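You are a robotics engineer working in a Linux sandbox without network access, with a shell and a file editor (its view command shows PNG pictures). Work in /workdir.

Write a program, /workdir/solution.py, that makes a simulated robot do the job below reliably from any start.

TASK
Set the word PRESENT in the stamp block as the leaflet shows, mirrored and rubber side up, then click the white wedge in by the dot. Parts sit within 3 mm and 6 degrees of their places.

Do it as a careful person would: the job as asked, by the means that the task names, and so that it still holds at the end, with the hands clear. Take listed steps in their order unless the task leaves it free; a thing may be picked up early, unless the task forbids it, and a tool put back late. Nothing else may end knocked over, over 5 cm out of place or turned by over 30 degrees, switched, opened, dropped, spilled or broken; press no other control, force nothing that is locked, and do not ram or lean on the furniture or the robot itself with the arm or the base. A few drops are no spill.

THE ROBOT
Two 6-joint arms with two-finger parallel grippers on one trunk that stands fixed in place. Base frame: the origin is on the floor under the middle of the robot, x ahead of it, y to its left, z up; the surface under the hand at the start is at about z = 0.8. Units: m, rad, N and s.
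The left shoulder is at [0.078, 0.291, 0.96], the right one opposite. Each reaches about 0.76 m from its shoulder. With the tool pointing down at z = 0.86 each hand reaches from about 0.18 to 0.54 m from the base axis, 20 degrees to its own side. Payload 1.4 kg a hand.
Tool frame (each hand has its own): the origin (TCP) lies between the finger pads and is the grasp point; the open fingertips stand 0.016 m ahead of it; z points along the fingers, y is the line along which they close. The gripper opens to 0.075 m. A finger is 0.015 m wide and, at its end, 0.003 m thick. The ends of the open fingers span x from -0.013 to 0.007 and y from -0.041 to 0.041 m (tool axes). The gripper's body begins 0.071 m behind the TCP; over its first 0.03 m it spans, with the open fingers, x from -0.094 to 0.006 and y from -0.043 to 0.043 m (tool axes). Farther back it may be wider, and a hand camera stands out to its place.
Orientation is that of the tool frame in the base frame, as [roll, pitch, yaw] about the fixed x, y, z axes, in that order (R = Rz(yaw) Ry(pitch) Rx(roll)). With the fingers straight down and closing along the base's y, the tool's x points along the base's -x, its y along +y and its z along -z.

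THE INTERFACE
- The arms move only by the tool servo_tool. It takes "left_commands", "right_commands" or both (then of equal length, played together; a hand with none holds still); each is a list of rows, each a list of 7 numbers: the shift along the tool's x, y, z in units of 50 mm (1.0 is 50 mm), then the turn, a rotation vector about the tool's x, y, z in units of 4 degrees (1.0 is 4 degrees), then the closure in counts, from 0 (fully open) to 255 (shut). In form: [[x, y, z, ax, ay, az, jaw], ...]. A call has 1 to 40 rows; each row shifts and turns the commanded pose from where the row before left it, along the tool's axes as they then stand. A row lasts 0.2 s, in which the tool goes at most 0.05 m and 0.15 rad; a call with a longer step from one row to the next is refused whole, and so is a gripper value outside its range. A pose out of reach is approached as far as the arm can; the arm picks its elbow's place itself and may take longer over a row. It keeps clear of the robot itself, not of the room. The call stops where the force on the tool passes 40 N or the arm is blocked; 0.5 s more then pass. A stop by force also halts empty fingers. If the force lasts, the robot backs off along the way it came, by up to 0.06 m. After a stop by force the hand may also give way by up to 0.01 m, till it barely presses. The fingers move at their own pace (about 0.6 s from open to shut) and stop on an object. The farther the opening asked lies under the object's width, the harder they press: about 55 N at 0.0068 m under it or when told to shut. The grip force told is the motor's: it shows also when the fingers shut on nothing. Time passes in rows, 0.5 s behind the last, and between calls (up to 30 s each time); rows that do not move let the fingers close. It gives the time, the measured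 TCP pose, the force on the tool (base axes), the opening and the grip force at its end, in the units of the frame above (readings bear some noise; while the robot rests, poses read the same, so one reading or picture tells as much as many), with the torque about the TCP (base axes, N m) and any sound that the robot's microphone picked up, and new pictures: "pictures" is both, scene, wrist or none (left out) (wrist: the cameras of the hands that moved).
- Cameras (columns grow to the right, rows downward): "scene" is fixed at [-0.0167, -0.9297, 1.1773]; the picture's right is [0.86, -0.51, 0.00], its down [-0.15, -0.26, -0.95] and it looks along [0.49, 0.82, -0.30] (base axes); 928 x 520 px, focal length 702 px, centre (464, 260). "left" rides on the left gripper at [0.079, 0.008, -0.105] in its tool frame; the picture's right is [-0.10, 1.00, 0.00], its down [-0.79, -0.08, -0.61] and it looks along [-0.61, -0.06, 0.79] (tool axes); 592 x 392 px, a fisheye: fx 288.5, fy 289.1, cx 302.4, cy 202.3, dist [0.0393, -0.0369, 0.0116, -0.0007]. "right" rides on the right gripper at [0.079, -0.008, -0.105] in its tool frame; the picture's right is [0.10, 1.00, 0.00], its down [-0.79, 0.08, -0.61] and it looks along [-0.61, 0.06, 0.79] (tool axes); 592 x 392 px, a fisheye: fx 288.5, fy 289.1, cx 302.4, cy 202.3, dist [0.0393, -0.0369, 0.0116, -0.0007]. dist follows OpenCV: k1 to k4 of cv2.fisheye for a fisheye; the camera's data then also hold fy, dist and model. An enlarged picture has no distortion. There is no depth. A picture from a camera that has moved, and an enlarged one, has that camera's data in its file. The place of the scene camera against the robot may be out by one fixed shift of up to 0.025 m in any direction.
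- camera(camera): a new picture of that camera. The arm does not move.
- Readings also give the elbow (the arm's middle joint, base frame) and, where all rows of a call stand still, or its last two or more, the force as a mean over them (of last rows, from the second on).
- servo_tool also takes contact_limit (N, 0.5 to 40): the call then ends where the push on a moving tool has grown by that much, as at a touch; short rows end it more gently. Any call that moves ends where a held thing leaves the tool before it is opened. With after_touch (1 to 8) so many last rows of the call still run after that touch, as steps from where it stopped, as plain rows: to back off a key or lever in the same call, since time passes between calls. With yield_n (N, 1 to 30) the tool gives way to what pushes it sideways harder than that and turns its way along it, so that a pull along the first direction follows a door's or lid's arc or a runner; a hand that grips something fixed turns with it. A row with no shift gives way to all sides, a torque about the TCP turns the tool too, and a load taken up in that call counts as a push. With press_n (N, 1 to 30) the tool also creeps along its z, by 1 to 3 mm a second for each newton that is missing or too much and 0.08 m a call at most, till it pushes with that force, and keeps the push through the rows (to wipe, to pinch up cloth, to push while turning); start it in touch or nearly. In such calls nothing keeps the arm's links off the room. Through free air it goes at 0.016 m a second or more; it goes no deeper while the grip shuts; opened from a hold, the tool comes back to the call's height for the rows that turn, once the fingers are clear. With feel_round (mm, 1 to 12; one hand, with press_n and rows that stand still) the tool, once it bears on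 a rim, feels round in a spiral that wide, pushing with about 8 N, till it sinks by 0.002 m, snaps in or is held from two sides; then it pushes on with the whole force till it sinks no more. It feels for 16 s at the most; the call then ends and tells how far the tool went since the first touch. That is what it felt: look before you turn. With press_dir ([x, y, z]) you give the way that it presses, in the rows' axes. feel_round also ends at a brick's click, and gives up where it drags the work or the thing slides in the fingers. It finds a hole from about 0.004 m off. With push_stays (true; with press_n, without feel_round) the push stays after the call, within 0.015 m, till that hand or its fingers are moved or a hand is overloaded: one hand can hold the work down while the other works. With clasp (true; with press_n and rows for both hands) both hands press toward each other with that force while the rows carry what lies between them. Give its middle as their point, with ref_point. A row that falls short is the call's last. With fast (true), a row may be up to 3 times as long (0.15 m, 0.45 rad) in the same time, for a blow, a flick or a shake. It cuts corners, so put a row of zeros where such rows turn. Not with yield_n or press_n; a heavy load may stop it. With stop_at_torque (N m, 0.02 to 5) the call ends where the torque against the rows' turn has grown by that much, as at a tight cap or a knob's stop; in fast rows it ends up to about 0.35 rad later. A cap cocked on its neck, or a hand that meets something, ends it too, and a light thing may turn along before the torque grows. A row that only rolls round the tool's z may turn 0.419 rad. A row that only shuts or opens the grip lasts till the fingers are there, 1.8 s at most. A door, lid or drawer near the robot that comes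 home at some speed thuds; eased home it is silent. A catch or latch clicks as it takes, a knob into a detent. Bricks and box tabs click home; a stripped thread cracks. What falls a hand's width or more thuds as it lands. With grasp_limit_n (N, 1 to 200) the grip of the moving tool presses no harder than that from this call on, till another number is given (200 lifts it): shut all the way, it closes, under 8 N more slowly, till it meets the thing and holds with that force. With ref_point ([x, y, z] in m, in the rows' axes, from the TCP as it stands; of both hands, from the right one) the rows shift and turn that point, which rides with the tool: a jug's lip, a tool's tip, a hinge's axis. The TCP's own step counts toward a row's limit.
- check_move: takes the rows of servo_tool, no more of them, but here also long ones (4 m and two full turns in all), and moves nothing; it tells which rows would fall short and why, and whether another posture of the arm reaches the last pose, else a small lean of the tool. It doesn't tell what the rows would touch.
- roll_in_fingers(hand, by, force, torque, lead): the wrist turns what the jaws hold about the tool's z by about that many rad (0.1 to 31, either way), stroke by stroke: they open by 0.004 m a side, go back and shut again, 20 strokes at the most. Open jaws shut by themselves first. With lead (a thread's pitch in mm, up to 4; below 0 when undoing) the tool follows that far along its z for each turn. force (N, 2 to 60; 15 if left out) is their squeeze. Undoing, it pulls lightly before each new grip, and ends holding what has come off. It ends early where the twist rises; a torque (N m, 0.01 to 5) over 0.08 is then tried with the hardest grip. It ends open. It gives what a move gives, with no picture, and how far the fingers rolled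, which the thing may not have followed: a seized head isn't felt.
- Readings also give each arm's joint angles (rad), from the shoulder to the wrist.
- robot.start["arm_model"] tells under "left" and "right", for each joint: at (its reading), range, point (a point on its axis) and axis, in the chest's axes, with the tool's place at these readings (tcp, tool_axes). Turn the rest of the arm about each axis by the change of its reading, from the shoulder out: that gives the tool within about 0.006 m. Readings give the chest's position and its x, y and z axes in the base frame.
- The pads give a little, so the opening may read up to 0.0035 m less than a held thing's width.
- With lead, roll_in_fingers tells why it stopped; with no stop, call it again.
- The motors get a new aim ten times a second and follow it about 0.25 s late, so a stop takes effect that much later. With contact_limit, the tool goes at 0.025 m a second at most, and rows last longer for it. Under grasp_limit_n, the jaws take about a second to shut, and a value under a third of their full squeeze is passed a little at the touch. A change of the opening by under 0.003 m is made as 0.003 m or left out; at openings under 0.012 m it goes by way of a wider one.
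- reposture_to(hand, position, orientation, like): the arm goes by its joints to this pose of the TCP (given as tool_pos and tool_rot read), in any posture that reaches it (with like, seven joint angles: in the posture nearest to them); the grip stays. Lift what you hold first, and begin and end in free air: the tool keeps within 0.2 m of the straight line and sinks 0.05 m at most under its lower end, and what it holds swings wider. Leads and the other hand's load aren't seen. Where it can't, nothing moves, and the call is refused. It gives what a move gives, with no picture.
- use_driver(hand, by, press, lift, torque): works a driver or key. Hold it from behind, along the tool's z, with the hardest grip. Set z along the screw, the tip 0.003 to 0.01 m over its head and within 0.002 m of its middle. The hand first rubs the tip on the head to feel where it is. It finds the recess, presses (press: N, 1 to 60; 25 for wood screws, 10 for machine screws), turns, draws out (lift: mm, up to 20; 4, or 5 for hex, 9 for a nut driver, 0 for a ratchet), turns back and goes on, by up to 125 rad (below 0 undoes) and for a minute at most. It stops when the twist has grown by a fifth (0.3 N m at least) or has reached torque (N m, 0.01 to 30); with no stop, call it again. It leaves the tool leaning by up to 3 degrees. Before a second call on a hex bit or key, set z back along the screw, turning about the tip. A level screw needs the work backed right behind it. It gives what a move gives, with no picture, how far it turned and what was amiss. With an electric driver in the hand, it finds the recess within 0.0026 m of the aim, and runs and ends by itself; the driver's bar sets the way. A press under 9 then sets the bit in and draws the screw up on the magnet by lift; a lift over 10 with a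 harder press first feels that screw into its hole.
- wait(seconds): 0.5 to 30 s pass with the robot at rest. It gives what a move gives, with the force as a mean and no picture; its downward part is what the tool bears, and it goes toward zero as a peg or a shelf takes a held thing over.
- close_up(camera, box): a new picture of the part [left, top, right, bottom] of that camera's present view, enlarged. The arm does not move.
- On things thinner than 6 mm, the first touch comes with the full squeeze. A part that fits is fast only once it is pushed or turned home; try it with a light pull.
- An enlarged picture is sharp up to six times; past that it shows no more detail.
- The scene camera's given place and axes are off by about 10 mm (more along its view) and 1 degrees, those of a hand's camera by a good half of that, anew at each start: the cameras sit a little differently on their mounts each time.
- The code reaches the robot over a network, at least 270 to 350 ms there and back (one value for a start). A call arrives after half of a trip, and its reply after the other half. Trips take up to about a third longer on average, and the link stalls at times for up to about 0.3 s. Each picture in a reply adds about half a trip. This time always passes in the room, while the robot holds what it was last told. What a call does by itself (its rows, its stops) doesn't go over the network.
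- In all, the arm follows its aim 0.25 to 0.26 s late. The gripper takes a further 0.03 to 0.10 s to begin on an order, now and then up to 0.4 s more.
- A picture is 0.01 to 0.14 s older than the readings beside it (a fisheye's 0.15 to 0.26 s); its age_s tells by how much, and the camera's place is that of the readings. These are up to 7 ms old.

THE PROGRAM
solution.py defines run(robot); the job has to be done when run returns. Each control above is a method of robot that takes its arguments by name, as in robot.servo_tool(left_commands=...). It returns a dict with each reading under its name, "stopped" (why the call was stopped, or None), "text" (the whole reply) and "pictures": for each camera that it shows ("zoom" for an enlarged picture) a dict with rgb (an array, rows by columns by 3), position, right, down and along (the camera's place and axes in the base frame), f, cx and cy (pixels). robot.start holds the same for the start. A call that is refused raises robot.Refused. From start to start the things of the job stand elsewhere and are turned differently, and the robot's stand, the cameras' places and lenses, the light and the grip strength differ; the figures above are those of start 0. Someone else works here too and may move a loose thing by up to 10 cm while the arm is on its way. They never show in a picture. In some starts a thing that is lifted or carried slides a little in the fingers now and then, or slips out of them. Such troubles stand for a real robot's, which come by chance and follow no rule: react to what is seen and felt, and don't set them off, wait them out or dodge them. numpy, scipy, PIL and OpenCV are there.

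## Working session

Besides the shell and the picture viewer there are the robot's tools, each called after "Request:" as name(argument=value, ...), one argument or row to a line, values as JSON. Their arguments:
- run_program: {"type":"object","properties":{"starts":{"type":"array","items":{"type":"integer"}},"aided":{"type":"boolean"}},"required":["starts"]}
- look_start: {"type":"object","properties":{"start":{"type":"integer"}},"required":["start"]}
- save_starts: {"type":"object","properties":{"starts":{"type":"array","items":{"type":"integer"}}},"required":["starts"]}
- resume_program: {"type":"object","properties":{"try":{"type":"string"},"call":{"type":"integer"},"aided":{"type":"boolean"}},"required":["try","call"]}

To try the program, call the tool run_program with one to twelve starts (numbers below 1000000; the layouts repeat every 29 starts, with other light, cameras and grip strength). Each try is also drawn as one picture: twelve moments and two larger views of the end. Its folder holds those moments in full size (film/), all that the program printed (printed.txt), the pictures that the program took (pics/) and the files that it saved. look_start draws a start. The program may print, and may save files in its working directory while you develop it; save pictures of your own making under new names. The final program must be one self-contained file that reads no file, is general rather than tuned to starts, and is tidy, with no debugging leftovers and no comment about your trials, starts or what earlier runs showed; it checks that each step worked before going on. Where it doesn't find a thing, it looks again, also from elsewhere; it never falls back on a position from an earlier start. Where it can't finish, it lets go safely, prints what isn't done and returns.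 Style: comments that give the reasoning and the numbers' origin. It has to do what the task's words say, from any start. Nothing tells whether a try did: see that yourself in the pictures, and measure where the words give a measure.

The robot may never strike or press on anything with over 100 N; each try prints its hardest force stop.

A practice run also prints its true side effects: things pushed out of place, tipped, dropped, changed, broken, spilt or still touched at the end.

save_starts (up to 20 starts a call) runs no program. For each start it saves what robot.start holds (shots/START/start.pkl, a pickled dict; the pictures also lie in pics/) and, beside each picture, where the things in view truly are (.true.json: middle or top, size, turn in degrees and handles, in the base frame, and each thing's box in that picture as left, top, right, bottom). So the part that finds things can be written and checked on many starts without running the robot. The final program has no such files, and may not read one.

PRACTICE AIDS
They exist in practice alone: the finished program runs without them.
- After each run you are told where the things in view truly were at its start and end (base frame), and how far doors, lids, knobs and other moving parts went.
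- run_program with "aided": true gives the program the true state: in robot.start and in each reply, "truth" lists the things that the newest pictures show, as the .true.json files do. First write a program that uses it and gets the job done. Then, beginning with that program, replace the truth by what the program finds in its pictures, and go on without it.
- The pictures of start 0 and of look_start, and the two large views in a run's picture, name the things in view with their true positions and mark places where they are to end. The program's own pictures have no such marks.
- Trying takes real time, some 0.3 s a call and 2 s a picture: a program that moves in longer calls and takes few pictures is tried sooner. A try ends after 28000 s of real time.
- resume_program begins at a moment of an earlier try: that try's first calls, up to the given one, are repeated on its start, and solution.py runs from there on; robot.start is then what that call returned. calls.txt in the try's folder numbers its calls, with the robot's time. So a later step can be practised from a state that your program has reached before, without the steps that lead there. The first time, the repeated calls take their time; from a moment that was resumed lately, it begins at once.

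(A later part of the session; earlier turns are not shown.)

```bash
cd /workdir && cat src/5_scene.py src/6_room.py
```

```text
# ---------------------------------------------------------------------------------------------
# Finding the fingers, the block, the leaflet and the loose parts
# ---------------------------------------------------------------------------------------------

# A finger's outline as its camera sees it (tool frame, y from the finger's inner face): down the
# outer front edge, across the tip and back up the inner rear edge.
FINGER_OUTLINE = np.array([[7.6, 20.3, -45], [6.5, 7.6, -11.7], [6.0, 3.0, 16], [6.0, 0.4, 16],
                           [-6.7, 0.4, 16.3], [-31.5, 0.4, -18]]) / 1000


def fit_mount(picture, side, opening):
    """The camera's true pose in the tool frame, from the open fingers' outlines; None if unclear."""
    corners = FINGER_OUTLINE + [0, opening / 2, 0]
    edges = np.vstack([segment(a, b, 0.002) for a, b in zip(corners, corners[1:])])
    edges = np.vstack([edges, edges * [1, -1, 1, -1, 1, -1]])
    view = View(picture, nominal_mount(side), [])
    light = view.tone.mean(2)
    pixels, normals = view.edge_normals(np.eye(4), edges)
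    inward = view.pixels(np.c_[np.full(len(edges), -0.005), np.sign(edges[:, 1]) * (opening / 2 + 0.006),
                               np.full(len(edges), -0.02)]) - pixels
    outward = -np.sign(np.median((inward * normals).sum(1)))
    # The mount may be out by some 5 mm, and by more along the view: try all shifts to 3 times that.
    shifts = grid(np.arange(-14, 15), np.arange(-14, 15), np.arange(-24, 25, 3)) / 1000 @ view.pose[:3, :3].T
    places, beside = view.pixels(edges[::3, :3] + shifts[:, None]), 1.5 * outward * normals[::3]
    contrast = (sample(light, places + beside) - sample(light, places - beside)).clip(-1, 3).mean(1)
    T = pose(p=shifts[contrast.argmax()])
    for reach in (3, 2, 1.5, 1.5):
        pixels, normals = view.edge_normals(T, edges)
        offsets = np.arange(-reach - 1, reach + 1.1, 0.25)
        rise = np.gradient(profiles(light, pixels, normals, offsets), axis=1) * 4 * outward
        offset, steepness = nearest_peak(rise, offsets, reach)
        slopes = view.edge_slopes(T, edges, pixels, normals)
        step, _ = robust_step(slopes, offset, 0.3 * ramp(steepness, 0.1, 1), reach / 5,
                              firmness([0.02] * 3 + [0.01] * 3), untwist(inv(T)))
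        T = T @ twist(step)
    fitting = (np.abs(offset - slopes @ step) < 0.5) & (steepness > 0.3)
    return inv(T) @ view.pose if fitting.mean() > 0.65 else None


def plan_view(view, xs, ys, z):
    """The picture laid onto a level plane, rows along x: its points, colours and what is seen."""
    points = grid(xs, ys, [z])
    shape = (len(xs), len(ys))
    return (points.reshape(shape + (3,)), sample(view.rgb, view.pixels(points)).reshape(shape + (3,)),
            view.sees(points).reshape(shape))


def guess_block(view):
    """Likely poses of the block in a view posed in the base frame: a reddish bar on a yellowish board."""
    cell = 0.004
    points, rgb, seen = plan_view(view, np.arange(0.15, 0.85, cell), np.arange(-0.55, 0.55, cell), 0.8 - TABLE_Z - 0.01)
    logs = np.log(rgb + 6)
    red = (logs[..., 0] - logs[..., 1]).clip(0, 0.45)
    yellow = (logs[..., 0] - logs[..., 2]).clip(0, 0.45)
    red, yellow = (np.where(seen, m, m[seen].mean()).astype(np.float32) for m in (red, yellow))
    found = []
    for yaw in rad(np.arange(-30, 31, 6)):
        x, y, _ = (grid(np.arange(-45, 46), np.arange(-72, 73), [0]) * cell @ rot(2, yaw)).T.reshape(3, 91, 145)
        score = 0
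        for image, outside in ((red, np.maximum(np.abs(x) - BLOCK_X, np.abs(y) - BLOCK_Y)),
                               (yellow, np.maximum(np.abs(x - BOARD_MID) - BOARD_X, np.abs(y) - BOARD_Y))):
            inner, ring = outside < 0, (outside > 0.005) & (outside < 0.035)
            score = score + cv2.filter2D(image, -1, (inner / inner.sum() - ring / ring.sum()).astype(np.float32))
        best = np.unravel_index(score.argmax(), score.shape)
        found.append((score[best], pose(rot(2, yaw), points[best] + 0.01 * UP)))
    return [T for _, T in sorted(found, key=lambda pair: -pair[0])[:3]]


def slide_along(view, T, solids, spread):
    """The long edges fit as well at any shift along the slot, so the short ones are tried at each."""
    edges = FIXTURE.edges[FIXTURE.short]
    edges = edges[~hidden(view.eye, apply(T, edges[:, :3]), carried(T, solids))]
    shifts = np.arange(-80, 81) * 0.0005
    poses = T @ pose(p=np.outer(shifts, (0, 1, 0)))
    points = apply(poses, edges[:, :3])
    pixels = view.pixels(points)
    across = unit(view.pixels(apply(poses, edges[:, :3] + 1e-4 * edges[:, 3:])) - pixels)[..., ::-1] * [0.7, -0.7]
    steepness = norm(sample(view.tone, pixels + across) - sample(view.tone, pixels - across), axis=-1) / 1.4
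    seen = view.sees(points.reshape(-1, 3)).reshape(steepness.shape)
    votes = (seen * (ramp(steepness, 0.1, 0.6) - 0.3)).sum(1)
    # A shift has to win six points more than staying does, and yet more if it is beyond the spread.
    return poses[(votes - 6 * ramp(np.abs(shifts), 0, 0.004) - 0.15 * (shifts / spread) ** 2).argmax()]


def fit_fixture(view, covariance, solids, rough, ends):
    """How the block and board seem displaced in a view, the covariance of that, and the share of
    their edges that fit. If rough, their colours first draw the fit in from 30 pixels away.
    Without ends, only the edges along the slot are used."""
    T, prior = np.eye(4), np.linalg.inv(covariance)
    logs = np.log(view.tone ** 2 + 4)
    red, yellow = (logs[..., 0] - logs[..., 1]).clip(0, 0.45), (logs[..., 0] - logs[..., 2]).clip(-0.1, 0.4)
    for reach in (30, 24, 16, 10) * rough + (6, 4, 5, 3, 3):
        if reach == 5 and ends:
            T = slide_along(view, T, solids, np.sqrt(covariance[1, 1]))
        ok = view.sees(apply(T, FIXTURE.edges[:, :3]), carried(T, solids)) & (ends | ~FIXTURE.short)
        if reach > 6:                              # only where the block and the board end
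            far = (np.cross(FIXTURE.edges[:, 3:], UP) * (view.eye - FIXTURE.edges[:, :3])).sum(1) < 0
            ok &= np.isin(FIXTURE.names, ("foot", "board foot")) | np.isin(FIXTURE.names, ("rim", "board")) & far
        if ok.sum() < 30:
            return np.eye(4), covariance, 0.0
        edges = FIXTURE.edges[ok]
        pixels, normals = view.edge_normals(T, edges)
        if reach > 6:
            offsets = np.arange(-reach - 5.0, reach + 5.5)
            of_board = np.isin(FIXTURE.names[ok], ("board", "board foot"))[:, None]
            sums = np.where(of_board, *(profiles(m, pixels, normals, offsets) for m in (yellow, red))).cumsum(1)
            rise = (sums[:, :-10] + sums[:, 10:] - 2 * sums[:, 5:-5]) / 5
            offset, height = nearest_peak(rise, offsets[5:-5] + 0.5, reach)
            weights, scale = ramp(height, 0, 0.12) ** 2, reach / 6
        else:
            offset, steepness = find_edges(view, pixels, normals, reach)
            weights, scale = ramp(steepness, 0, 0.6) ** 2, reach / 4
        slopes = view.edge_slopes(T, edges, pixels, normals)
        # Neighbouring points of an edge err alike, so five count as one.
        step, information = robust_step(slopes, offset, weights / 5, scale, prior, untwist(inv(T)))
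        T = T @ twist(step)
    fits, short = (np.abs(offset - slopes @ step) < 1) & (weights > 0.1), FIXTURE.short[ok]
    share = min((fits[kind].sum() + 4) / (kind.sum() + 5) for kind in (short, ~short))
    return T, np.linalg.inv(information), share


# The leaflet's stand (origin in the middle of its foot): a sheet that leans back by 30 degrees.
LEAFLET_FOOT, LEAFLET_LENGTH, LEAFLET_HALF = -0.099, 0.309, 0.21
# Its brown drawings of the block, as corners in mm: to the left of its middle, and up the sheet.
LEAFLET_DRAWINGS = [[(192, 212), (102, 201), (105, 173), (194, 187)], [(87, 200), (-203, 200), (-203, 152), (87, 160)],
                    [(197, 77), (118, 69), (124, 17), (197, 26)], [(88, 103), (-48, 87), (-45, 45), (90, 63)],
                    [(-62, 88), (-199, 88), (-199, 49), (-62, 49)]]


def find_leaflet(views):
    """The pose of the leaflet's stand beside the board, and how well its drawings match."""
    across, up, _ = grid(np.arange(-200, 201, 12), np.arange(8, 240, 12), [0]).T
    brown = np.array([any(cv2.pointPolygonTest(np.float32(d), (a, u), False) > 0 for d in LEAFLET_DRAWINGS)
                      for a, u in zip(across, up)]) * 1.0
    sheet = np.c_[LEAFLET_FOOT + up / 2000, across / 1000, 0.002 + up / 1000 * np.cos(rad(30))]
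    centre = np.array([-0.04, -0.5, 0.0])
    for span in ((0.13, 0.12, 0.27), (0.02, 0.02, 0.05)):
        places = centre + grid(*(np.linspace(-s, s, 13) for s in span))
        poses = pose(rot(2, places[:, 2]), np.c_[places[:, :2], np.full(len(places), TABLE_Z)])
        points = apply(poses, sheet)
        match = 0
        for view in views:
            pixels = view.pixels(points)
            chroma, brightness = view.chroma(sample(blur(view.rgb, 1.5), pixels))
            height, width = view.rgb.shape[:2]
            seen = (brightness > -1.3) & (np.abs(pixels - [width / 2, height / 2]) < [width / 2, height / 2]).all(-1)
            looks_brown = ramp(chroma[..., 0], 0.06, 0.18)
            match = match + (seen * (looks_brown - 0.3) * (brown - brown.mean())).mean(1) / brown.var()
        centre = places[match.argmax()]
    return poses[match.argmax()], match.max()


def colour_spots(view, colours):
    """For each colour, the places on or round the board where the picture shows a patch of it
    that is about as large as a part. The wedge (None) stands out only against the board."""
    cell = 0.002
    points, rgb, seen = plan_view(view, np.arange(-0.26, 0.2, cell), np.arange(-0.36, 0.36, cell), -0.016)
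    found = {}
    for colour in colours:
        patch = view.likeness(rgb, colour)[BODY] * seen
        if colour is None:
            behind = view.eye + (points - view.eye) * (BOARD_Z - view.eye[2]) / (-0.016 - view.eye[2])
            patch *= (ground(behind) > TABLE_Z) * (norm(view.chroma(rgb)[0], axis=-1) < 0.2)
            patch = cv2.morphologyEx(patch, cv2.MORPH_OPEN, np.ones((3, 3)))
        if colour == "orange":                     # the block's brown is much the same hue
            patch *= 1 - 0.8 * hidden(view.eye, (points - 0.007 * UP).reshape(-1, 3), FIXTURE.solids[1:], 0.002).reshape(seen.shape)
        amount = blur(patch, 0.008 / cell)
        peaks = (amount == cv2.dilate(amount, np.ones((11, 11)))) & (amount > 0.1)
        found[colour] = points[peaks][np.argsort(-amount[peaks])[:3]]
    return found
# ---------------------------------------------------------------------------------------------
# What the arms must keep clear of
# ---------------------------------------------------------------------------------------------

TIP = grid((0.006, -0.0065), (0, 0.003), [0.016])  # a fingertip's corners; y from its inner face


def hand_balls(opening):
    """Balls (x, y, z, radius) in the tool frame that stand for the gripper and its camera. Away
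    from the fingertips the radius includes room for a degree or two of error."""
    balls = []
    # Sections of a finger: z, rear x, thickness, radius.
    for z, back, thick, radius in ((0.016, -0.0065, 0.003, 0), (0.008, -0.012, 0.0045, 0), (0, -0.018, 0.006, 0),
                                   (-0.012, -0.027, 0.008, 0.001), (-0.026, -0.041, 0.013, 0.002),
                                   (-0.04, -0.057, 0.019, 0.003), (-0.051, -0.09, 0.022, 0.003)):
        xs = np.linspace(back, 0.006, 2 + int((0.006 - back) / 0.016))
        for s in (1, -1):
            balls += [(x, s * (opening / 2 + thick), z, radius) for x in xs]
            balls += [(x, s * opening / 2, z, radius) for x in (xs[0], xs[-1])]
    balls += [(*p, 0.005) for p in grid(np.linspace(-0.092, 0.004, 5), (-0.045, -0.022, 0, 0.022, 0.045), [-0.068])]
    balls += [(*p, 0.008) for p in grid((-0.09, -0.044, 0.002), (-0.042, 0.042), [-0.09])]
    balls += [(x, y, z, 0.005) for x, z in ((0.099, -0.114), (0.082, -0.13), (0.086, -0.1)) for y in (-0.017, 0.017)]
    balls += [(x, 0, -0.116, 0.012) for x in (0.015, 0.04, 0.065)]
    balls += [(-0.044, 0, z, 0.038) for z in (-0.11, -0.14, -0.17)]
    return np.array(balls)


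# Balls on the forearm and on the wrist's first link, by their place in the chain of links().
ARM_BALLS = {2: np.array([(x, 0, 0.06, 0.045) for x in (0.05, 0.1, 0.15, 0.2, 0.245)]),
             3: np.array([(0.035, 0, 0.04, 0.04), (0.074, 0, 0.06, 0.043), (0.074, 0, 0.0, 0.035)])}


class Room:
    """The surroundings as convex solids."""

    def __init__(self, parts, leaflet, parked):
        """parts: those that stand in the way; parked: the other hand's tool pose."""
        things = [grid((BOARD_MID - BOARD_X, BOARD_MID + BOARD_X), (-BOARD_Y, BOARD_Y), (-0.1, BOARD_Z)),
                  grid((-BLOCK_X, BLOCK_X), (-BLOCK_Y, BLOCK_Y), (-0.1, 0)),
                  # The painter's things behind the board: pens and a lid close by, then a jar, then bottles.
                  grid((0.145, 0.5), (-0.6, 0.6), (-0.1, TABLE_Z + 0.02)),
                  grid((0.086, 0.5), (0.165, 0.26), (-0.1, TABLE_Z + 0.016)),
                  grid((0.135, 0.5), (0.08, 0.2), (-0.1, TABLE_Z + 0.09)),
                  grid((0.24, 0.5), (-0.6, 0.6), (-0.1, 0.25)),
                  apply(parked, grid((-0.11, 0.11), (-0.07, 0.07), (-0.3, 0.03)))]
        things += [grid((-CLEAT_X, CLEAT_X), (s * SLOT_Y, s * CLEAT_Y), (-0.1, CLEAT_Z)) for s in (1, -1)]
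        # A stamp's rubber is narrower than its body, so its box ends at the plate.
        things += [apply(part.pose, grid((-1, 1), (-1, 1), (-1, 0.9)) * part.half) for part in parts]
        # The stand: its sheet, taken as 16 mm thick so that it cannot slip between the hand's balls,
        # its foot plate, and the space between its two props.
        sheet = pose(rot(1, rad(30)), (LEAFLET_FOOT, 0, 0))
        ends = (-LEAFLET_HALF - 0.003, LEAFLET_HALF + 0.003)
        things += [apply(leaflet @ sheet, grid((-0.002, 0.014), ends, (0, LEAFLET_LENGTH))),
                   apply(leaflet, grid((LEAFLET_FOOT, -LEAFLET_FOOT), ends, (-0.1, 0.003))),
                   apply(leaflet, [(x, y, z) for x, z in ((-0.099, 0), (0.03, 0.22), (0.099, 0)) for y in (-0.135, 0.135)])]
        self.things = [(corners.min(0) - 0.07, corners.max(0) + 0.07, solid(corners).astype(np.float32))
                       for corners in things]

    def gaps(self, points):
        """The distance of each point from the nearest solid, up to 7 cm."""
        flat = points.reshape(-1, 3).astype(np.float32)
        x, y, z = np.ascontiguousarray(flat.T)
        gaps = np.minimum(z - TABLE_Z, 0.07)
        for low, high, planes in self.things:
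            near = np.flatnonzero((x > low[0]) & (x < high[0]) & (y > low[1]) & (y < high[1]) & (z < high[2]))
            beyond = planes[:, :3] @ flat[near].T + planes[:, 3:]
            gaps[near] = np.minimum(gaps[near], norm(beyond.clip(0), axis=0) + beyond.max(0).clip(None, 0))
        return gaps.reshape(points.shape[:-1])
```

```bash
cd /workdir && cat src/7_hand.py src/8_plan.py
```

```text
# ---------------------------------------------------------------------------------------------
# One arm with its gripper and camera
# ---------------------------------------------------------------------------------------------

class Setback(Exception):
    """A step did not work out; the job looks again and goes on from what it finds."""


FULL_OPENING = 0.075
# A moving joint trails its command by its friction. Measured in slow steps (rad): the middle of
# that band, and its half width.
LAG_MIDDLE = np.array([0, -0.003, -0.0015, 0, 0, 0])
LAG = np.array([0.005, 0.017, 0.004, 0.0065, 0.008, 0.0065])
# How far the readings may be out before any picture: each joint's zero, the arm's base against
# the block, and a rest at the tool that changes with the posture.
ERROR_SPREAD = np.r_[[0.035] * 6, 0.025, 0.025, 0.012, 0.01, 0.01, 0.1, [0.0015] * 3, [0.007] * 3]


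class Hand:
    """Moves one arm, and learns from its pictures where that arm truly is."""

    def __init__(self, robot, side):
        self.robot, self.side = robot, side
        self.mount = nominal_mount(side)
        self.base = np.eye(4)                      # the base frame in the block's, once that is found
        self.errors, self.covariance = np.zeros(18), np.diag(ERROR_SPREAD ** 2)
        self.read(robot.start)
        self.aim = self.command = self.pictured = self.joints
        self.heading = np.zeros(6)                 # to which side of its friction band each joint leans
        self.in_step = False                       # whether command is what the robot aims at
        self.jaw = FULL_OPENING
        self.load = None                           # the held part, and its pose in the tool frame
        self.home = ik(side, pose(attitude(0, 8), (0.24, 0.33 * SIDES[side], 1.03)))

    # ----- Where the arm is

    def read(self, reply):
        self.reply = reply
        turn = Rotation.from_euler("xyz", reply[f"{self.side}_tool_rot"]).as_matrix()
        self.reading = pose(turn, reply[f"{self.side}_tool_pos"])
        self.joints = ik(self.side, self.reading)
        self.opening = reply[f"{self.side}_opening"]

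    def tool_at(self, q, errors=None):
        errors = self.errors if errors is None else errors
        return twist(errors[..., 6:12]) @ self.base @ fk(self.side, q + errors[..., :6]) @ twist(errors[..., 12:])

    @property
    def tool(self):
        return self.tool_at(self.joints)

    def solve(self, T):
        """The joint readings at which the tool truly stands at T."""
        base = twist(self.errors[6:12]) @ self.base
        return ik(self.side, inv(base) @ T @ inv(twist(self.errors[12:]))) - self.errors[:6]

    def clearances(self, q, room, opening, load=None):
        """The gap between the room and each ball of the arm, the hand and its load."""
        chain = links(self.side, q + self.errors[:6])
        base = twist(self.errors[6:12]) @ self.base
        balls = hand_balls(opening)
        if load:
            corners = grid((-1, 0, 1), (-1, 0, 1), (-1, 1)) * load[0].half
            balls = np.vstack([balls, np.c_[apply(load[1], corners), np.zeros(len(corners))]])
        groups = [(self.tool_at(q), balls)] + [(base @ chain[k], group) for k, group in ARM_BALLS.items()]
        points = np.concatenate([apply(T, group[:, :3]) for T, group in groups], -2)
        return room.gaps(points) - np.concatenate([group[:, 3] for _, group in groups])

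    def strain(self, T, room, opening, lift=0.03):
        """A cost of tool poses: nil with room all round, infinite where the arm cannot stand or
        cannot rise straight up by lift."""
        q = self.solve(T)
        slack = np.minimum(joint_room(q), joint_room(self.solve(pose(p=lift * UP) @ T)))
        cost = np.full(len(T), np.inf)
        # 0.05 rad leave room for the friction band and for small corrections.
        ok = np.flatnonzero(slack > 0.05)
        for chunk in np.array_split(ok, len(ok) // 1500 + 1) if len(ok) else []:
            gaps = self.clearances(q[chunk], room, opening)
            cost[chunk] = np.where(gaps.min(1) > 0.001, 0.25 * (ramp(gaps, 0.008, 0) ** 2).sum(1), np.inf)
        return cost + ramp(slack, 0.2, 0.05) ** 2

    # ----- Seeing

    def view_of(self, picture):
        fingers = carried(inv(self.mount), finger_solids(self.opening))
        return View(picture, self.tool @ self.mount, fingers)

    def picture(self):
        return self.robot.camera(camera=self.side)["pictures"][self.side]

    def look(self, solids):
        """A new picture, placed by the block and board in it."""
        view = self.view_of(self.picture())
        self.place(view, solids)
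        return view

    def place(self, view, solids):
        """Fits a view to the block and lets a Kalman filter put the misfit down to the arm's errors."""
        kept = np.r_[np.ones(12), [np.exp(-norm(self.joints - self.pictured) / 0.5) * 0.9] * 6]
        self.errors = self.errors * kept
        self.covariance = self.covariance * np.outer(kept, kept) + np.diag((1 - kept ** 2) * ERROR_SPREAD ** 2)
        self.pictured = self.joints
        view.pose = self.tool @ self.mount
        slopes = untwist(self.tool_at(self.joints, self.errors + 1e-5 * np.eye(18)) @ inv(self.tool)).T * 1e5
        before = slopes @ self.covariance @ slopes.T
        unsure = np.trace(before[:3, :3]) > 0.008 ** 2
        for rough, ends in [(True, True)] if unsure else [(False, True), (True, True), (False, False)]:
            shift, after, share = fit_fixture(view, before, solids, rough, ends)
            if share > 0.68:
                gain = self.covariance @ slopes.T @ np.linalg.inv(before)
                self.errors = self.errors + gain @ untwist(inv(shift))
                self.covariance = self.covariance - gain @ (before - after) @ gain.T
                view.pose, view.placed = inv(shift) @ view.pose, True
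                break
        view.balance()
        log("  place", self.side, "share %.2f" % share, "rough" * rough + "long" * (not ends), (untwist(inv(self.tool) @ shift @ self.tool) * 1e3).round(1))
        return view.placed

    def doubt_base(self):
        """The board lies loose, and a push on the block may have slid it by a millimetre or two."""
        self.covariance[[6, 7, 11], [6, 7, 11]] += np.array([0.0015, 0.0015, 0.005]) ** 2

    def enlarge(self, view, point, size):
        """A close-up of size (m) across round a point of the view just taken."""
        half = int(np.clip(view.scale(point) * size * 500, 48, 190))
        limit = np.array(view.rgb.shape[1::-1]) - half
        x, y = np.clip(view.pixels(point), half, limit).astype(int).tolist()
        reply = self.robot.close_up(camera=self.side, box=[x - half, y - half, x + half, y + half])
        zoom = View(reply["pictures"]["zoom"], view.pose, view.fingers)
        zoom.board_colour = view.board_colour
        return zoom

    # ----- Moving

    def rows(self, commands):
        T = fk(self.side, np.vstack([self.command, commands]))
        steps = untwist(inv(T[:-1]) @ T[1:])
        jaw = round(255 * (1 - self.jaw / FULL_OPENING))
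        return np.c_[steps[:, :3] / 0.05, np.degrees(steps[:, 3:]) / 4, np.full(len(steps), jaw)].tolist()

    def send(self, commands, **options):
        """Plays joint commands, a row each. A stop ends it with a Setback."""
        for first in range(0, len(commands), 40):
            batch = commands[first:first + 40]
            self.read(self.robot.servo_tool(**{f"{self.side}_commands": self.rows(batch)}, **options))
            self.command = batch[-1]
            if "out of reach" in self.reply["text"]:
                self.in_step = False
            if self.reply["stopped"]:
                self.rest()
                raise Setback(f"the {self.side} arm stopped: {self.reply['stopped']}")

    def rest(self):
        """After the robot has moved by its own rules, its aim is only known to be near the reading."""
        self.aim = self.command = self.joints
        self.heading, self.in_step = np.zeros(6), False

    def get_in_step(self):
        """Rows are relative, so in free air the aim is set anew by an absolute move on the spot."""
        q = np.clip(self.command, JOINT_LOW + 0.02, JOINT_HIGH - 0.02)
        T = fk(self.side, q)
        try:
            self.read(self.robot.reposture_to(
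                hand=self.side, position=T[:3, 3].tolist(), like=self.reply[f"{self.side}_joint angles"],
                orientation=Rotation.from_matrix(T[:3, :3]).as_euler("xyz").tolist()))
            self.command, self.in_step = q, True
        except self.robot.Refused:
            pass

    def between(self, a, b, step):
        """Joint angles from a (left out) to b, at most step and 0.13 rad apart at the tool."""
        T = fk(self.side, np.linspace(a, b, 9))
        moves = untwist(inv(T[:-1]) @ T[1:])
        count = 8 * max(norm(moves[:, :3], axis=1).max() / step, norm(moves[:, 3:], axis=1).max() / 0.13)
        return np.linspace(a, b, int(count) + 2)[1:]

    def follow(self, path, step=0.04, trim=0.0):
        """Goes through joint readings, each command leading its joint by the friction band."""
        commands, start = [self.command], self.joints
        for q in path:
            self.heading = np.clip(self.heading + (q - start) / 0.004, -1, 1)
            lead = LAG_MIDDLE + LAG * self.heading + trim
            if len(commands) > 1 and step > 0.02:  # the arm trails by a row, and would cut the corner
                commands.append(commands[-1])
            commands.extend(self.between(commands[-1], np.clip(q + lead, JOINT_LOW + 0.015, JOINT_HIGH - 0.015), step))
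            start = q
        self.aim = start
        self.send(commands[1:])

    def straight(self, T, step=0.012):
        """Moves the tool along a line to T."""
        start = self.tool
        move = untwist(inv(start) @ T)
        shares = np.linspace(0, 1, int(norm(move[:3]) / 0.012) + 2)[1:]
        path = self.solve(start @ twist(shares[:, None] * move))
        if joint_room(path).min() < -0.1:
            raise Setback("a pose is out of reach")
        self.follow(path, step)

    def settle(self, T, tolerance, point=(0, 0, 0.012), tries=5):
        """Corrects until a point of the tool is within tolerance (x, y, z) of its place at T."""
        q, trim = self.solve(T), np.zeros(6)
        for attempt in range(tries + 1):
            miss = apply(self.tool, [point])[0] - apply(T, [point])[0]
            log("  settle", attempt, (miss * 1e3).round(1), ((q - self.joints) * 1e3).round())
            if (np.abs(miss) < tolerance).all() or attempt == tries:
                return miss
            # A joint that is still short of where it was heading has more friction than allowed for.
            short = q - self.joints
            trim = np.where(short * self.heading > 0, trim + 0.7 * short * (norm(q - self.aim) < 0.02), 0.5 * trim)
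            self.follow([q], trim=trim.clip(-0.03, 0.03))

    def rise(self, height):
        """Goes straight up, as far as the joints allow."""
        path = self.solve(pose(p=np.linspace(0, height, 5)[1:, None] * UP) @ self.tool)
        path = path[path[:, 2] > 0.3]
        if len(path):
            self.follow(np.clip(path, JOINT_LOW + 0.02, JOINT_HIGH - 0.02), 0.015)

    def set_jaw(self, opening):
        self.jaw = min(opening, FULL_OPENING)
        self.send([self.command] * 2)

    def is_empty(self):
        """Whether the fingers have shut as far as they were told, on nothing."""
        return self.opening < self.jaw + 0.002

    def route(self, goal, room):
        """The shortest of some simple joint paths to the goal that keeps clear of the room, if any."""
        start, opening = self.joints, max(self.opening, self.jaw)

        def raised(q, height):
            above = self.solve(pose(p=height * UP) @ self.tool_at(q))
            return np.clip(above if above[2] > 0.3 else q, JOINT_LOW + 0.03, JOINT_HIGH - 0.03)

        def keeps_clear(a, b):
            qs = np.vstack([a, self.between(a, b, 0.012)])
            gaps = self.clearances(qs, room, opening, self.load)
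            # 15 mm all round while travelling; near the ends, as much as there is there.
            tools = self.tool_at(qs)[:, :3, 3]
            needed = np.full(gaps.shape, 0.015)
            for place, there in ends:
                needed = np.minimum(needed, there - 0.003 + 0.2 * norm(tools - place, axis=1)[:, None])
            return (gaps > needed).all()

        ends = [(self.tool_at(q)[:3, 3], self.clearances(q, room, opening, self.load)) for q in (start, goal)]
        s = SIDES[self.side]
        middles = self.solve(pose(attitude(-25 * s, np.array([15, 25, 25, 25])),
                                  [(-0.1, 0.06 * s, 0.12), (-0.08, 0, 0.16), (-0.15, 0.02 * s, 0.2), (-0.04, -0.05 * s, 0.12)]))
        middles = [[]] + [[q] for q in middles if joint_room(q) > 0.03] + [[raised((start + goal) / 2, 0.06)], [self.home]]
        heights = (0, 0.03, 0.07, 0.12)
        paths = [[raised(start, up)] * (up > 0) + middle + [raised(goal, down)] * (down > 0) + [goal]
                 for up, middle, down in product(heights, middles, heights)]
        known = {}
        for path in sorted(paths, key=lambda path: norm(np.diff([start] + path, axis=0), axis=1).sum()):
            for a, b in zip([start] + path, path):
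                key = a.tobytes() + b.tobytes()
                if key not in known:
                    known[key] = keeps_clear(a, b)
                if not known[key]:
                    break
            else:
                return path
        return None

    def travel(self, goal, room):
        if not self.in_step:
            self.get_in_step()
        path = self.route(goal, room)
        if not path:
            raise Setback(f"the {self.side} arm has no free way")
        self.follow(path)
# ---------------------------------------------------------------------------------------------
# Planning grasps
# ---------------------------------------------------------------------------------------------

GRASP_STEP = rad(5)
SPARE_OPENING = 0.016                              # 8 mm beside each finger on the way down
INSERT_DEPTH = 0.0065                              # deep enough for the slot to guide a part that is let go
INSERT_GAP = 0.007                                 # to its neighbour: along the slot, pictures may be 3 mm out
# Turns about the closing line, in grasp steps, from which a part let go still falls onto the face
# that was meant, and their costs. Even the wedge on its narrow foot tips over only at 20 degrees.
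ASKEW = [(0, 0.0), (1, 0.3), (-1, 0.3), (2, 0.9), (-2, 0.9)]


class Grasps:
    """All the tool's orientations in a part's frame: the line that it closes along, which way
    round, and its turn about that line. Lines 0 to 2 are the part's axes; the others are the
    diagonals of its faces, which serve to fetch it from where no hand can stand square to it."""

    def __init__(self, part):
        diagonals = [unit(part.half * signs) for s in (1, -1) for signs in ((1, s, 0), (1, 0, s), (0, 1, s))]
        turns, widths = [], []
        for line in list(np.eye(3)) + diagonals:
            z = np.eye(3)[np.abs(line).argmin()]
            about = Rotation.from_rotvec(np.outer(np.arange(72) * GRASP_STEP, line)).as_matrix()
            turns += [about @ np.c_[np.cross(y, z), y, z] for y in (line, -line)]
            widths.append(np.ptp(part.skin @ line))
        self.turns, self.widths = np.vstack(turns), np.array(widths)
        self.lines = np.repeat(np.arange(len(widths)), 144)


def tilt_of(R):
    """How far the fingers lean toward the camera's side, in degrees."""
    return np.degrees(np.arctan2(-R[..., 2, 0], -R[..., 2, 2]))


def usable(R):
    """Whether the tool may stand so by the table: beyond -40 degrees its heel touches, beyond 55
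    its camera. Its fingers must also close about level."""
    return (np.abs(tilt_of(R) - 7.5) < 48) & (np.abs(R[..., 2, 1]) < 0.45)


def grasp_pose(part, T, turn, width, start=None):
    """The tool's pose, turned as given in the part's frame, that takes a part at T by its top
    11 mm or so; and how far the fingertips then reach below that top. The pads start over the
    part's middle, or at start (part's frame), and are drawn up from there."""
    heights = apply(T, part.skin)[..., 2]
    top, bottom = heights.max(-1), heights.min(-1)
    tips = np.vstack([(TIP + [0, y, 0]) * [1, s, 1] for s in (1, -1) for y in (width / 2, (width + SPARE_OPENING) / 2)])
    tool = T @ pose(turn, turn @ [0.002, 0, -0.01] if start is None else start)
    corners = apply(tool, tips)
    under = np.max([ground(corners + offset) for offset in grid((-0.002, 0.002), (-0.002, 0.002), [0])], 0)
    wanted = bottom + np.clip(top - bottom - 0.011, 0, 0.012)
    # The tips stay 3.5 mm off the ground, or just 2 where a part stands out little from the slot.
    under += np.clip(top[..., None] - under - 0.007, 0.002, 0.0035)
    rise = np.maximum(wanted - corners[..., 2].min(-1), (under - corners[..., 2]).max(-1)).clip(0)
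    upward = UP - tool[..., :3, 1] * tool[..., 2:3, 1]             # within the plane between the fingers
    tool[..., :3, 3] += upward * (rise / upward[..., 2])[..., None]
    return tool, top - corners[..., 2].min(-1) - rise


def grasp_costs(hand, part, grasps, poses, room):
    """The cost of each grasp for a part at each of the poses."""
    R = poses[:, None, :3, :3] @ grasps.turns
    costs = np.full(R.shape[:2], np.inf)
    for line, width in enumerate(grasps.widths):
        which, grasp = np.nonzero(usable(R) & (grasps.lines == line))
        if len(which):
            tools, depth = grasp_pose(part, poses[which], grasps.turns[grasp], width)
            costs[which, grasp] = (hand.strain(tools, room, width + SPARE_OPENING)
                                   + np.where(depth > 0.0035, 2.5 * ramp(depth, 0.01, 0.0035) ** 2, np.inf)
                                   + 0.3 * ramp(np.abs(tilt_of(tools[:, :3, :3])), 15, 50) ** 2
                                   + 4 * np.abs(tools[:, 2, 1]) + 0.5 * (line == 2) + 1.5 * (line > 2))
    return costs


def slot_poses(part, y):
    """The part's poses in the slot: letter upright as seen from the robot, and for a part that is
    alike either way also half turned."""
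    yaws = rad([-90, 90][:1 + part.symmetric])
    return pose(rot(2, yaws), (0, y, part.half[2] - INSERT_DEPTH))


def insertion_strain(hand, tools, room):
    """The camera must see the slot from above, so leaning toward it costs."""
    return hand.strain(tools, room, 2 * PART_Y + 0.002, 0.035) + 3.5 * ramp(tilt_of(tools[:, :3, :3]), 15, 50)


def free_places(room, count=7):
    """Well-spread places on the board with the most room round them."""
    points = grid(np.arange(-0.11, 0.051, 0.01), np.arange(-0.2, 0.201, 0.01), [BOARD_Z])
    ring = np.vstack([[0, 0, 0]] + [rot(2, np.arange(12) * np.pi / 6) @ [r, 0, 0] for r in (0.012, 0.026, 0.04, 0.055)])
    blocked = room.gaps(points[:, None] + ring + 0.006 * UP) < 0.004
    radius = np.where(blocked, norm(ring, axis=1), 0.07).min(1) + 0.01 * (1 - blocked.mean(1))
    places = []
    while len(places) < count and radius.max() > 0.025:
        places.append(points[radius.argmax()])
        radius[norm(points - places[-1], axis=1) < 0.055] = 0
    return np.array(places).reshape(-1, 3)


class Plan:
    """The cheapest chain of grasps that takes a part from where it lies into the slot, by way of
    set-downs on free places of the board where one grasp does not do."""

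    def __init__(self, hands, part, y, rooms, tried):
        self.part, self.goals, grasps = part, slot_poses(part, y), Grasps(part)
        faces = [np.eye(3)]
        if part.pose[2, 2] < 0.8:                  # it needs turning over, maybe in two goes
            faces += [rot(1, np.pi / 2), rot(1, -np.pi / 2)] + [rot(0, np.pi / 2), rot(0, -np.pi / 2)] * bool(part.colour)
        if part.pose[2, 2] < -0.5:
            faces.append(rot(0, np.pi))
        turns = (rot(2, rad(np.arange(0, 360, 30)))[:, None] @ faces).reshape(-1, 3, 3)
        self.stops = part.settled(pose(turns, free_places(rooms[0])[:, None]).reshape(-1, 4, 4))
        standing = part.settled(pose(p=(-0.08, 0, 0)))

        take, put, insert = [], [], []
        for hand, room in zip(hands, rooms):
            costs = grasp_costs(hand, part, grasps, np.concatenate([self.stops, part.pose[None]]), room)
            take.append(costs)
            by_turn = costs[:-1].reshape(len(self.stops), -1, 72)
            put.append(np.min([np.roll(by_turn, k, 2) + extra for k, extra in ASKEW], 0).reshape(costs[:-1].shape))
            insert.append(np.full(len(grasps.turns), np.inf))
            ok = usable(grasps.turns) & (grasps.lines == 1)
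            held = inv(standing) @ grasp_pose(part, standing, grasps.turns[ok], 2 * PART_Y)[0]
            insert[-1][ok] = np.min([insertion_strain(hand, goal @ held, room) for goal in self.goals], 0)
        take, put, insert = np.hstack(take), np.hstack(put), np.hstack(insert)

        # Each grasp costs 2. onward: the cost of going on with a grasp once the part is held in it.
        onward = insert
        for _ in range(4):
            self.remaining = 2 + (take[:-1] + onward).min(1)
            onward = np.minimum(insert, (put + self.remaining[:, None]).min(0))
        total = take[-1] + onward
        for hand, turn in tried:                   # after a failure, prefer another way
            alike = np.einsum("gij,ij->g", part.pose[:3, :3] @ grasps.turns, turn) > 2.85
            total.reshape(len(hands), -1)[hands.index(hand), alike] += 1.5
        best = total.argmin()
        grasp = best % len(grasps.turns)
        self.cost, self.hand = total[best], hands[best // len(grasps.turns)]
        self.turn, self.square = grasps.turns[grasp], grasps.lines[grasp] < 3
        self.width = grasps.widths[grasps.lines[grasp]]
        # The fingers must sit high enough on the part for the way that it will stand next, too.
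        after = standing if onward[best] == insert[best] else self.stops[(put[:, best] + self.remaining).argmin()]
        self.start = (inv(after) @ grasp_pose(part, after, self.turn, self.width)[0])[:3, 3]

    def tool(self):
        """The tool's pose for the first grasp, from the part's latest pose."""
        return grasp_pose(self.part, self.part.pose, self.turn, self.width, self.start)[0]

    def destination(self, held, room):
        """For the part as it truly sits in the hand: the cost of going on, whether that is straight
        into the slot, and the pose to bring it to."""
        across = abs(held[1, 1]) > 0.97            # held by the faces that meet the slot's walls
        direct = insertion_strain(self.hand, self.goals @ inv(held), room) if across else [np.inf]
        options = [(np.min(direct), True, self.goals[np.argmin(direct)])]
        for k, extra in ASKEW:
            turned = inv(held)[:3, :3] @ rot(1, k * GRASP_STEP) @ held[:3, :3]
            poses = self.part.settled(self.stops @ pose(turned))
            tools = poses @ inv(held)
            ok = np.flatnonzero(usable(tools[:, :3, :3]) & np.isfinite(self.remaining))
            if len(ok):
                costs = self.hand.strain(tools[ok], room, self.width + 0.012) + extra + self.remaining[ok]
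                options.append((costs.min(), False, poses[ok[costs.argmin()]]))
        return min(options, key=lambda option: option[0])
```

```bash
cd /workdir && sed -n 1,330p src/9_job.py
```

```text
# ---------------------------------------------------------------------------------------------
# Looking
# ---------------------------------------------------------------------------------------------

# Scores of merit(): in close-ups true poses get over 0.6 and false ones under 0.55; wide pictures
# show less, and what they suggest is always checked in a close-up before it is gripped.
SURE, LIKELY = 0.57, 0.48


class Bench:
    """What is known of the things on the table, and the looking that keeps it true."""

    def __init__(self, robot):
        self.hands = [Hand(robot, side) for side in SIDES]
        self.hand = self.hands[0]                  # the one at work; the other waits at home
        self.word = [Part(*entry) for entry in WORD]
        self.wedge = self.word[-1]
        self.parts = self.word + [Part(*entry) for entry in SPARES]
        self.leaflet = None
        self.ruled_out = []                        # colours and places that proved to be no part

    def others(self, part=None):
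        return [other for other in self.parts if other.pose is not None and other is not part]

    def solids(self, part=None):
        """What may hide this part: the block, the board and all other parts."""
        poses = [(other, other.pose) for other in self.others(part) if not other.lost]
        if self.hand.load and self.hand.load[0] is not part:
            poses.append((self.hand.load[0], self.hand.tool @ self.hand.load[1]))
        return FIXTURE.solids + [carried(T, [other.solid])[0] for other, T in poses]

    def room(self, part=None, hand=None):
        """A lost part still counts where it was, in case it was only overlooked."""
        other = self.hands[(hand or self.hand) is self.hands[0]]
        return Room(self.others(part), self.leaflet, other.tool_at(other.home))

    def use(self, hand):
        if hand is not self.hand:
            self.hand.travel(self.hand.home, self.room())
            self.hand = hand

    # ----- The first look round

    def leave_start(self):
        """Brings both hands home, away from the leaflet's stand, which is as high as they are."""
        for hand in self.hands:
            hand.get_in_step()
            start = hand.reading
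            x, y, z = start[:3, 3]
            places = []
            if z < 0.95:
                # A low hand has the leaning sheet over it or before it, and steps out first.
                places = [(x, y + 0.11, z), (x - 0.1, y + 0.11, z + 0.1)] if x > 0.4 else [(x - 0.06, y, z)]
                places.append((min(x - 0.06, 0.28), places[-1][1], 1.03))
            hand.follow([ik(hand.side, pose(start[:3, :3], place)) for place in places] + [hand.home], 0.025)

    def calibrate(self, hand):
        """Finds the camera's true place on the gripper, against several backgrounds if need be."""
        mounts = []
        for shift in (None, (0, 0), (0.04, -0.08), (-0.03, -0.04), (0.04, 0)):
            if shift is None:
                picture = hand.robot.start["pictures"][hand.side]
            else:
                place = (shift[0], shift[1] * SIDES[hand.side], 0)
                hand.follow([ik(hand.side, pose(p=place) @ fk(hand.side, hand.home))])
                picture = hand.picture()
            mounts += [mount for mount in [fit_mount(picture, hand.side, hand.opening)] if mount is not None]
            if len(mounts) == 2:
                break
        if not mounts:
            raise Setback(f"the {hand.side} camera does not show the fingers clearly")
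        hand.mount = mounts[0] @ twist(untwist(inv(mounts[0]) @ mounts[-1]) / 2)

    def find_block(self, hand):
        """Looks for the block from one high place after another."""
        s = SIDES[hand.side]
        for x, y, yaw in ((0.33, 0.12, -25), (0.3, 0.03, -10), (0.27, 0.2, -10), (0.33, 0.18, -45), (0.27, 0.1, 0)):
            hand.follow([ik(hand.side, pose(attitude(yaw * s, 10), (x, y * s, 1.0)))])
            picture = hand.picture()
            for guess in guess_block(hand.view_of(picture)):
                hand.base = inv(guess)
                view = hand.view_of(picture)
                if hand.place(view, FIXTURE.solids):
                    return view
            hand.base = np.eye(4)
        raise Setback("the stamp block was not found")

    def survey(self):
        self.leave_start()
        for hand in self.hands:
            self.calibrate(hand)
        left, right = self.hands
        views = [self.find_block(left)]
        # From its home the right hand sees the leaflet, and mostly the block too.
        right.base = twist(left.errors[6:12]) @ left.base
        views.append(right.look(FIXTURE.solids))
        if not views[-1].placed:
            left.follow([left.home])
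            right.base = np.eye(4)
            self.find_block(right)
            right.follow([right.home])
            views[-1] = right.look(FIXTURE.solids)
        self.leaflet, match = find_leaflet(views)
        log("leaflet", self.leaflet[:2, 3], match)
        self.notice(views[0])
        for point in ((-0.05, 0.1, BOARD_Z), (-0.05, -0.13, BOARD_Z)):
            self.go_and_see(np.array(point), 0.27)
            self.spot_wedge(self.look())

    # ----- Looking for parts

    def go_and_see(self, point, distance, wanted=UP, seen_from=(), part=None):
        """Brings a camera to where it sees a point from about the wanted direction, and from
        elsewhere than before."""
        yaws, tilts, offs = grid(np.arange(-120, 121, 15), np.arange(-35, 21, 5), (4, 12, 20)).T
        R = attitude(yaws, tilts)
        options = []
        for hand in self.hands:
            # The point is to show so many degrees above the picture's middle, where the fingers end.
            rays = (R @ hand.mount[:3, :3] @ rot(0, rad(offs)))[..., 2]
            room = self.room(hand=hand)
            for reach in distance * np.array([1, 1.2, 1.5]):
                eyes = point - reach * rays
                tools = pose(R, eyes - R @ hand.mount[:3, 3])
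                q = hand.solve(tools)
                ok = np.flatnonzero(joint_room(q) > 0.06)
                ok = ok[hand.clearances(q[ok], room, FULL_OPENING).min(1, initial=1) > 0.02]
                # Seen from 20 degrees aside, a part shows its sides as well as its top.
                cost = ((np.arccos(-rays[ok] @ wanted) - rad(20)) / rad(20)) ** 2
                for eye in seen_from:
                    cost += 4 * ramp(norm(rays[ok] - unit(point - eye), axis=1), 0.6, 0.2)
                block = apply(inv(tools[ok] @ hand.mount), grid([0], (-BLOCK_Y, 0, BLOCK_Y), [0]))
                slopes = block[..., :2] / block[..., 2:].clip(0.01)
                cost += 1 - ((np.abs(slopes[..., 0]) < 1.2) & (np.abs(slopes[..., 1] + 0.25) < 0.45)).mean(1)
                cost += 0.4 * norm(q[ok] - hand.joints, axis=1) + 0.7 * (hand is not self.hand) + 3 * (reach / distance - 1)
                options += [(c, hand, q[k], eyes[k]) for c, k in zip(cost, ok)]
        solids = self.solids(part) if part else []
        options = sorted(options, key=lambda option: option[0])[:40]
        for _, hand, q, eye in sorted(options, key=lambda option: hidden(option[3], point[None], solids)[0])[:5]:
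            self.use(hand)
            hand.jaw = FULL_OPENING
            if hand.route(q, self.room()):
                return hand.travel(q, self.room())
        raise Setback("no camera can be brought to see that place")

    def look(self):
        """A picture by the hand at work, from which all that is known is brought up to date."""
        view = self.hand.look(self.solids())
        if view.placed:
            self.notice(view)
        return view

    def notice(self, view):
        """Marks loose stamps that are no longer where they were as lost, and looks for the lost ones."""
        for part in self.others():
            if part.lost or part.seated or not part.colour:
                continue
            solids, middle = self.solids(part), part.pose[:3, 3]
            if view.scale(middle) < 0.9 or view.sees(apply(part.pose, part.skin[::7]), solids).mean() < 0.6:
                continue
            points = np.vstack([middle + grid(*[(-0.006, 0, 0.006)] * 3), apply(part.pose, part.spots)])
            if view.likeness(sample(view.rgb, view.pixels(points)), part.colour)[BODY].mean() < 0.06:
                log("  gone", part.name, middle)
                part.lost = True
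            elif view.scale(middle) > 1.35 * part.detail:
                self.adopt(part, view, [middle])
        lost = [part for part in self.parts if part.lost and part.colour]
        spots = colour_spots(view, {part.colour for part in lost}) if lost else {}
        for part in lost:
            self.adopt(part, view, [spot for spot in spots[part.colour] if self.is_open(part, spot)])

    def is_open(self, part, place):
        """Whether a place is neither another part's nor ruled out for this one."""
        taken = [other.pose[:3, 3] for other in self.others(part) if not other.lost]
        taken += [spot for colour, spot in self.ruled_out if colour == part.colour]
        if self.hand.load:
            taken.append((self.hand.tool @ self.hand.load[1])[:3, 3])
        return all(norm(place - spot) > 0.013 for spot in taken)

    def adopt(self, part, view, places, least=LIKELY):
        """Takes the best pose near any of the places as the part's, if it is good enough."""
        found = [locate([view], part, place, 10, self.solids(part))[0] for place in places]
        score, T = max((pair for pair in found if self.is_open(part, pair[1][:3, 3])), key=lambda pair: pair[0], default=(0, None))
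        if score > least:
            part.pose, part.detail, part.lost = T, view.scale(T[:3, 3]), False
            log("  adopt", part.name, "%.2f" % score, describe(T, part))

    def spot_wedge(self, view, on_paper=False):
        """Checks what might be the wedge in close-ups. On the board it shows as a pale patch, on
        the white paper round the board by its edges alone."""
        wedge = self.wedge
        if not wedge.lost:
            return
        places = list(colour_spots(view, [None])[None])
        if on_paper:
            strip = outline(rectangle(BOARD_X + 0.022, BOARD_Y + 0.022, TABLE_Z + 0.008, BOARD_MID), 0.033)[:, :3]
            strip = strip[view.sees(strip, self.solids()) & (norm(strip - view.eye, axis=1) < 0.3)]
            found = sorted((locate([view], wedge, place, 24, self.solids())[0] for place in strip), key=lambda pair: -pair[0])
            log("  paper", [("%.2f" % score, (T[:2, 3] * 1e3).round()) for score, T in found[:4]])
            places += [T[:3, 3] for score, T in found if score > LIKELY and self.is_open(wedge, T[:3, 3])][:3]
        for place in places:
            if wedge.lost and self.is_open(wedge, place):
                self.adopt(wedge, self.hand.enlarge(view, place, 0.075), [place], SURE)

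    def search(self, part):
        """Looks over the board and the table round it until something like the part turns up."""
        for distance in (0.23, 0.19, 0.3):
            for x, y in ((0.06, -0.13), (-0.1, -0.16), (0.06, 0.02), (-0.12, 0.0), (-0.1, 0.17), (0.04, 0.17), (0, -0.25)):
                self.go_and_see(np.array([x, y, BOARD_Z]), distance)
                view = self.look()
                if part is self.wedge:
                    self.spot_wedge(view, on_paper=True)
                if not part.lost:
                    return
            self.ruled_out.clear()
        raise Setback(f"the {part.name} was not found")

    def inspect(self, part):
        """Finds how a part lies, in close-ups from as many sides as it takes to be sure."""
        zooms = []
        for _ in range(9):
            if part.lost:
                zooms = []
                self.search(part)
            before = part.pose[:3, 3]
            wanted = unit(UP + 0.8 * part.pose[:3, 2] * bool(part.colour))
            self.go_and_see(before, 0.17, wanted, [zoom.eye for zoom in zooms], part)
            view = self.look()
            if part.lost or norm(part.pose[:3, 3] - before) > 0.025:
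                zooms = []
                continue
            zooms.insert(0, self.hand.enlarge(view, part.pose[:3, 3], 0.075))
            solids = self.solids(part)
            found = locate(zooms, part, part.pose[:3, 3], 14, solids)
            for axis in range(3):                  # the same box, the other way round
                T = fit_resting(zooms, part, found[0][1] @ pose(rot(axis, np.pi)), solids)
                found.append((merit(zooms, part, T, solids), T))
            score, T = max(found, key=lambda pair: pair[0])
            rival = max((other for other, A in found if difference(part, A, T) > 0.005), default=0)
            log("inspect", part.name, self.hand.side, "%.2f rival %.2f" % (score, rival), describe(T, part), show(zooms[0], part, T))
            if score > SURE - 0.1:
                part.pose, part.detail = T, zooms[0].scale(T[:3, 3])
            if score > SURE and (score - rival > 0.05 or len(zooms) == 3):
                return
            if score < SURE - 0.1 or len(zooms) == 3:
                self.ruled_out.append((part.colour, before))
                part.lost = True
        raise Setback(f"the {part.name} could not be made out")


# ---------------------------------------------------------------------------------------------
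# The job
# ---------------------------------------------------------------------------------------------

class Job(Bench):
    """Takes the parts to the slot, one after the other."""

    # ----- Taking and putting down

    def check_place(self, part):
        """Refines a part's pose from where the hand stands, just before it is gripped."""
        view = self.look()
        if part.lost:
            raise Setback(f"the {part.name} has been moved")
        zoom, solids = self.hand.enlarge(view, part.pose[:3, 3], 0.06), self.solids(part)
        T = fit_resting([zoom], part, part.pose, solids)
        score = merit([zoom], part, T, solids)
        if score < 0.7:
            # From a flat angle a small error of the arm shifts the part far in the picture.
            found = [pair for pair in locate([zoom], part, part.pose[:3, 3], 10, solids) if pair[0] > score]
            alike = [pair for pair in found if difference(part, pair[1], pose(part.pose[:3, :3], pair[1][:3, 3])) < 0.003]
            score, T = (alike + [pair for pair in found if pair[0] > score + 0.1] + [(score, T)])[0]
        log("check", part.name, "%.2f" % score, "%.1f" % (difference(part, T, part.pose) * 1e3), describe(T, part), show(zoom, part, T))
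        if difference(part, T, part.pose) > 0.008 or score < 0.45:
            raise Setback(f"the {part.name} is not as it was")
        part.pose = T

    def check_load(self):
        """Finds how the held part sits in the fingers now, and gives its pose."""
        hand = self.hand
        part, held = hand.load
        if hand.is_empty():
            raise Setback(f"the {part.name} has slipped out")
        view = self.look()
        zoom = hand.enlarge(view, (hand.tool @ held)[:3, 3], 0.06)
        score, now = locate_held(zoom, part, hand.tool, held, self.solids(part))
        log("load", part.name, "%.2f" % score, ((now - held)[:3, 3] * 1e3).round(1), (untwist(now @ inv(held))[4] * 1e3).round(), describe(hand.tool @ now, part), show(zoom, part, hand.tool @ now))
        if score > 0.4:
            hand.load = (part, now)
        return hand.tool @ hand.load[1]

    def pick(self, plan):
        hand, part = self.hand, plan.part
        hand.jaw = plan.width + SPARE_OPENING
        hand.travel(hand.solve(pose(p=0.03 * UP) @ plan.tool()), self.room())
        self.check_place(part)
        hand.straight(pose(p=0.022 * UP) @ plan.tool())
        hand.straight(plan.tool())
        self.check_place(part)
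        hand.settle(plan.tool(), (0.0015, 0.0015, 0.0012), tries=3)
        held = inv(hand.tool) @ part.pose
        hand.set_jaw(plan.width - 0.009)           # the full squeeze
        log("grip", part.name, "%.1f of %.1f" % (hand.opening * 1e3, plan.width * 1e3), hand.reply[hand.side + "_grip_force"])
        if not -0.0045 < hand.opening - plan.width < 0.002:
            raise Setback(f"the grip on the {part.name} missed")
        # The pads centre the part and turn its faces parallel to them.
        squaring = twist(np.r_[0, 0, 0, np.cross(held[:3, :3] @ plan.turn[:, 1], (0, 1, 0)) * plan.square])
        hand.load, part.pose = (part, pose(squaring[:3, :3] @ held[:3, :3], held[:3, 3] * [1, 0, 1])), None
        hand.rise(0.03)
        self.check_load()

    def let_go(self):
        """Opens the fingers a little and draws them straight up."""
        hand = self.hand
        if hand.load:
            (part, held), hand.load = hand.load, None
            part.pose, part.detail = part.settled(flattened(hand.tool @ held)), 0
        hand.set_jaw(hand.opening + 0.012)
        hand.rise(0.035)

    def carry(self, T):
        hand = self.hand
        hand.travel(hand.solve(T @ inv(hand.load[1])), self.room())

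    def put_down(self, T):
        hand = self.hand
        self.carry(pose(p=0.022 * UP) @ T)
        before = hand.load[1]
        self.check_load()
        part, held = hand.load
```

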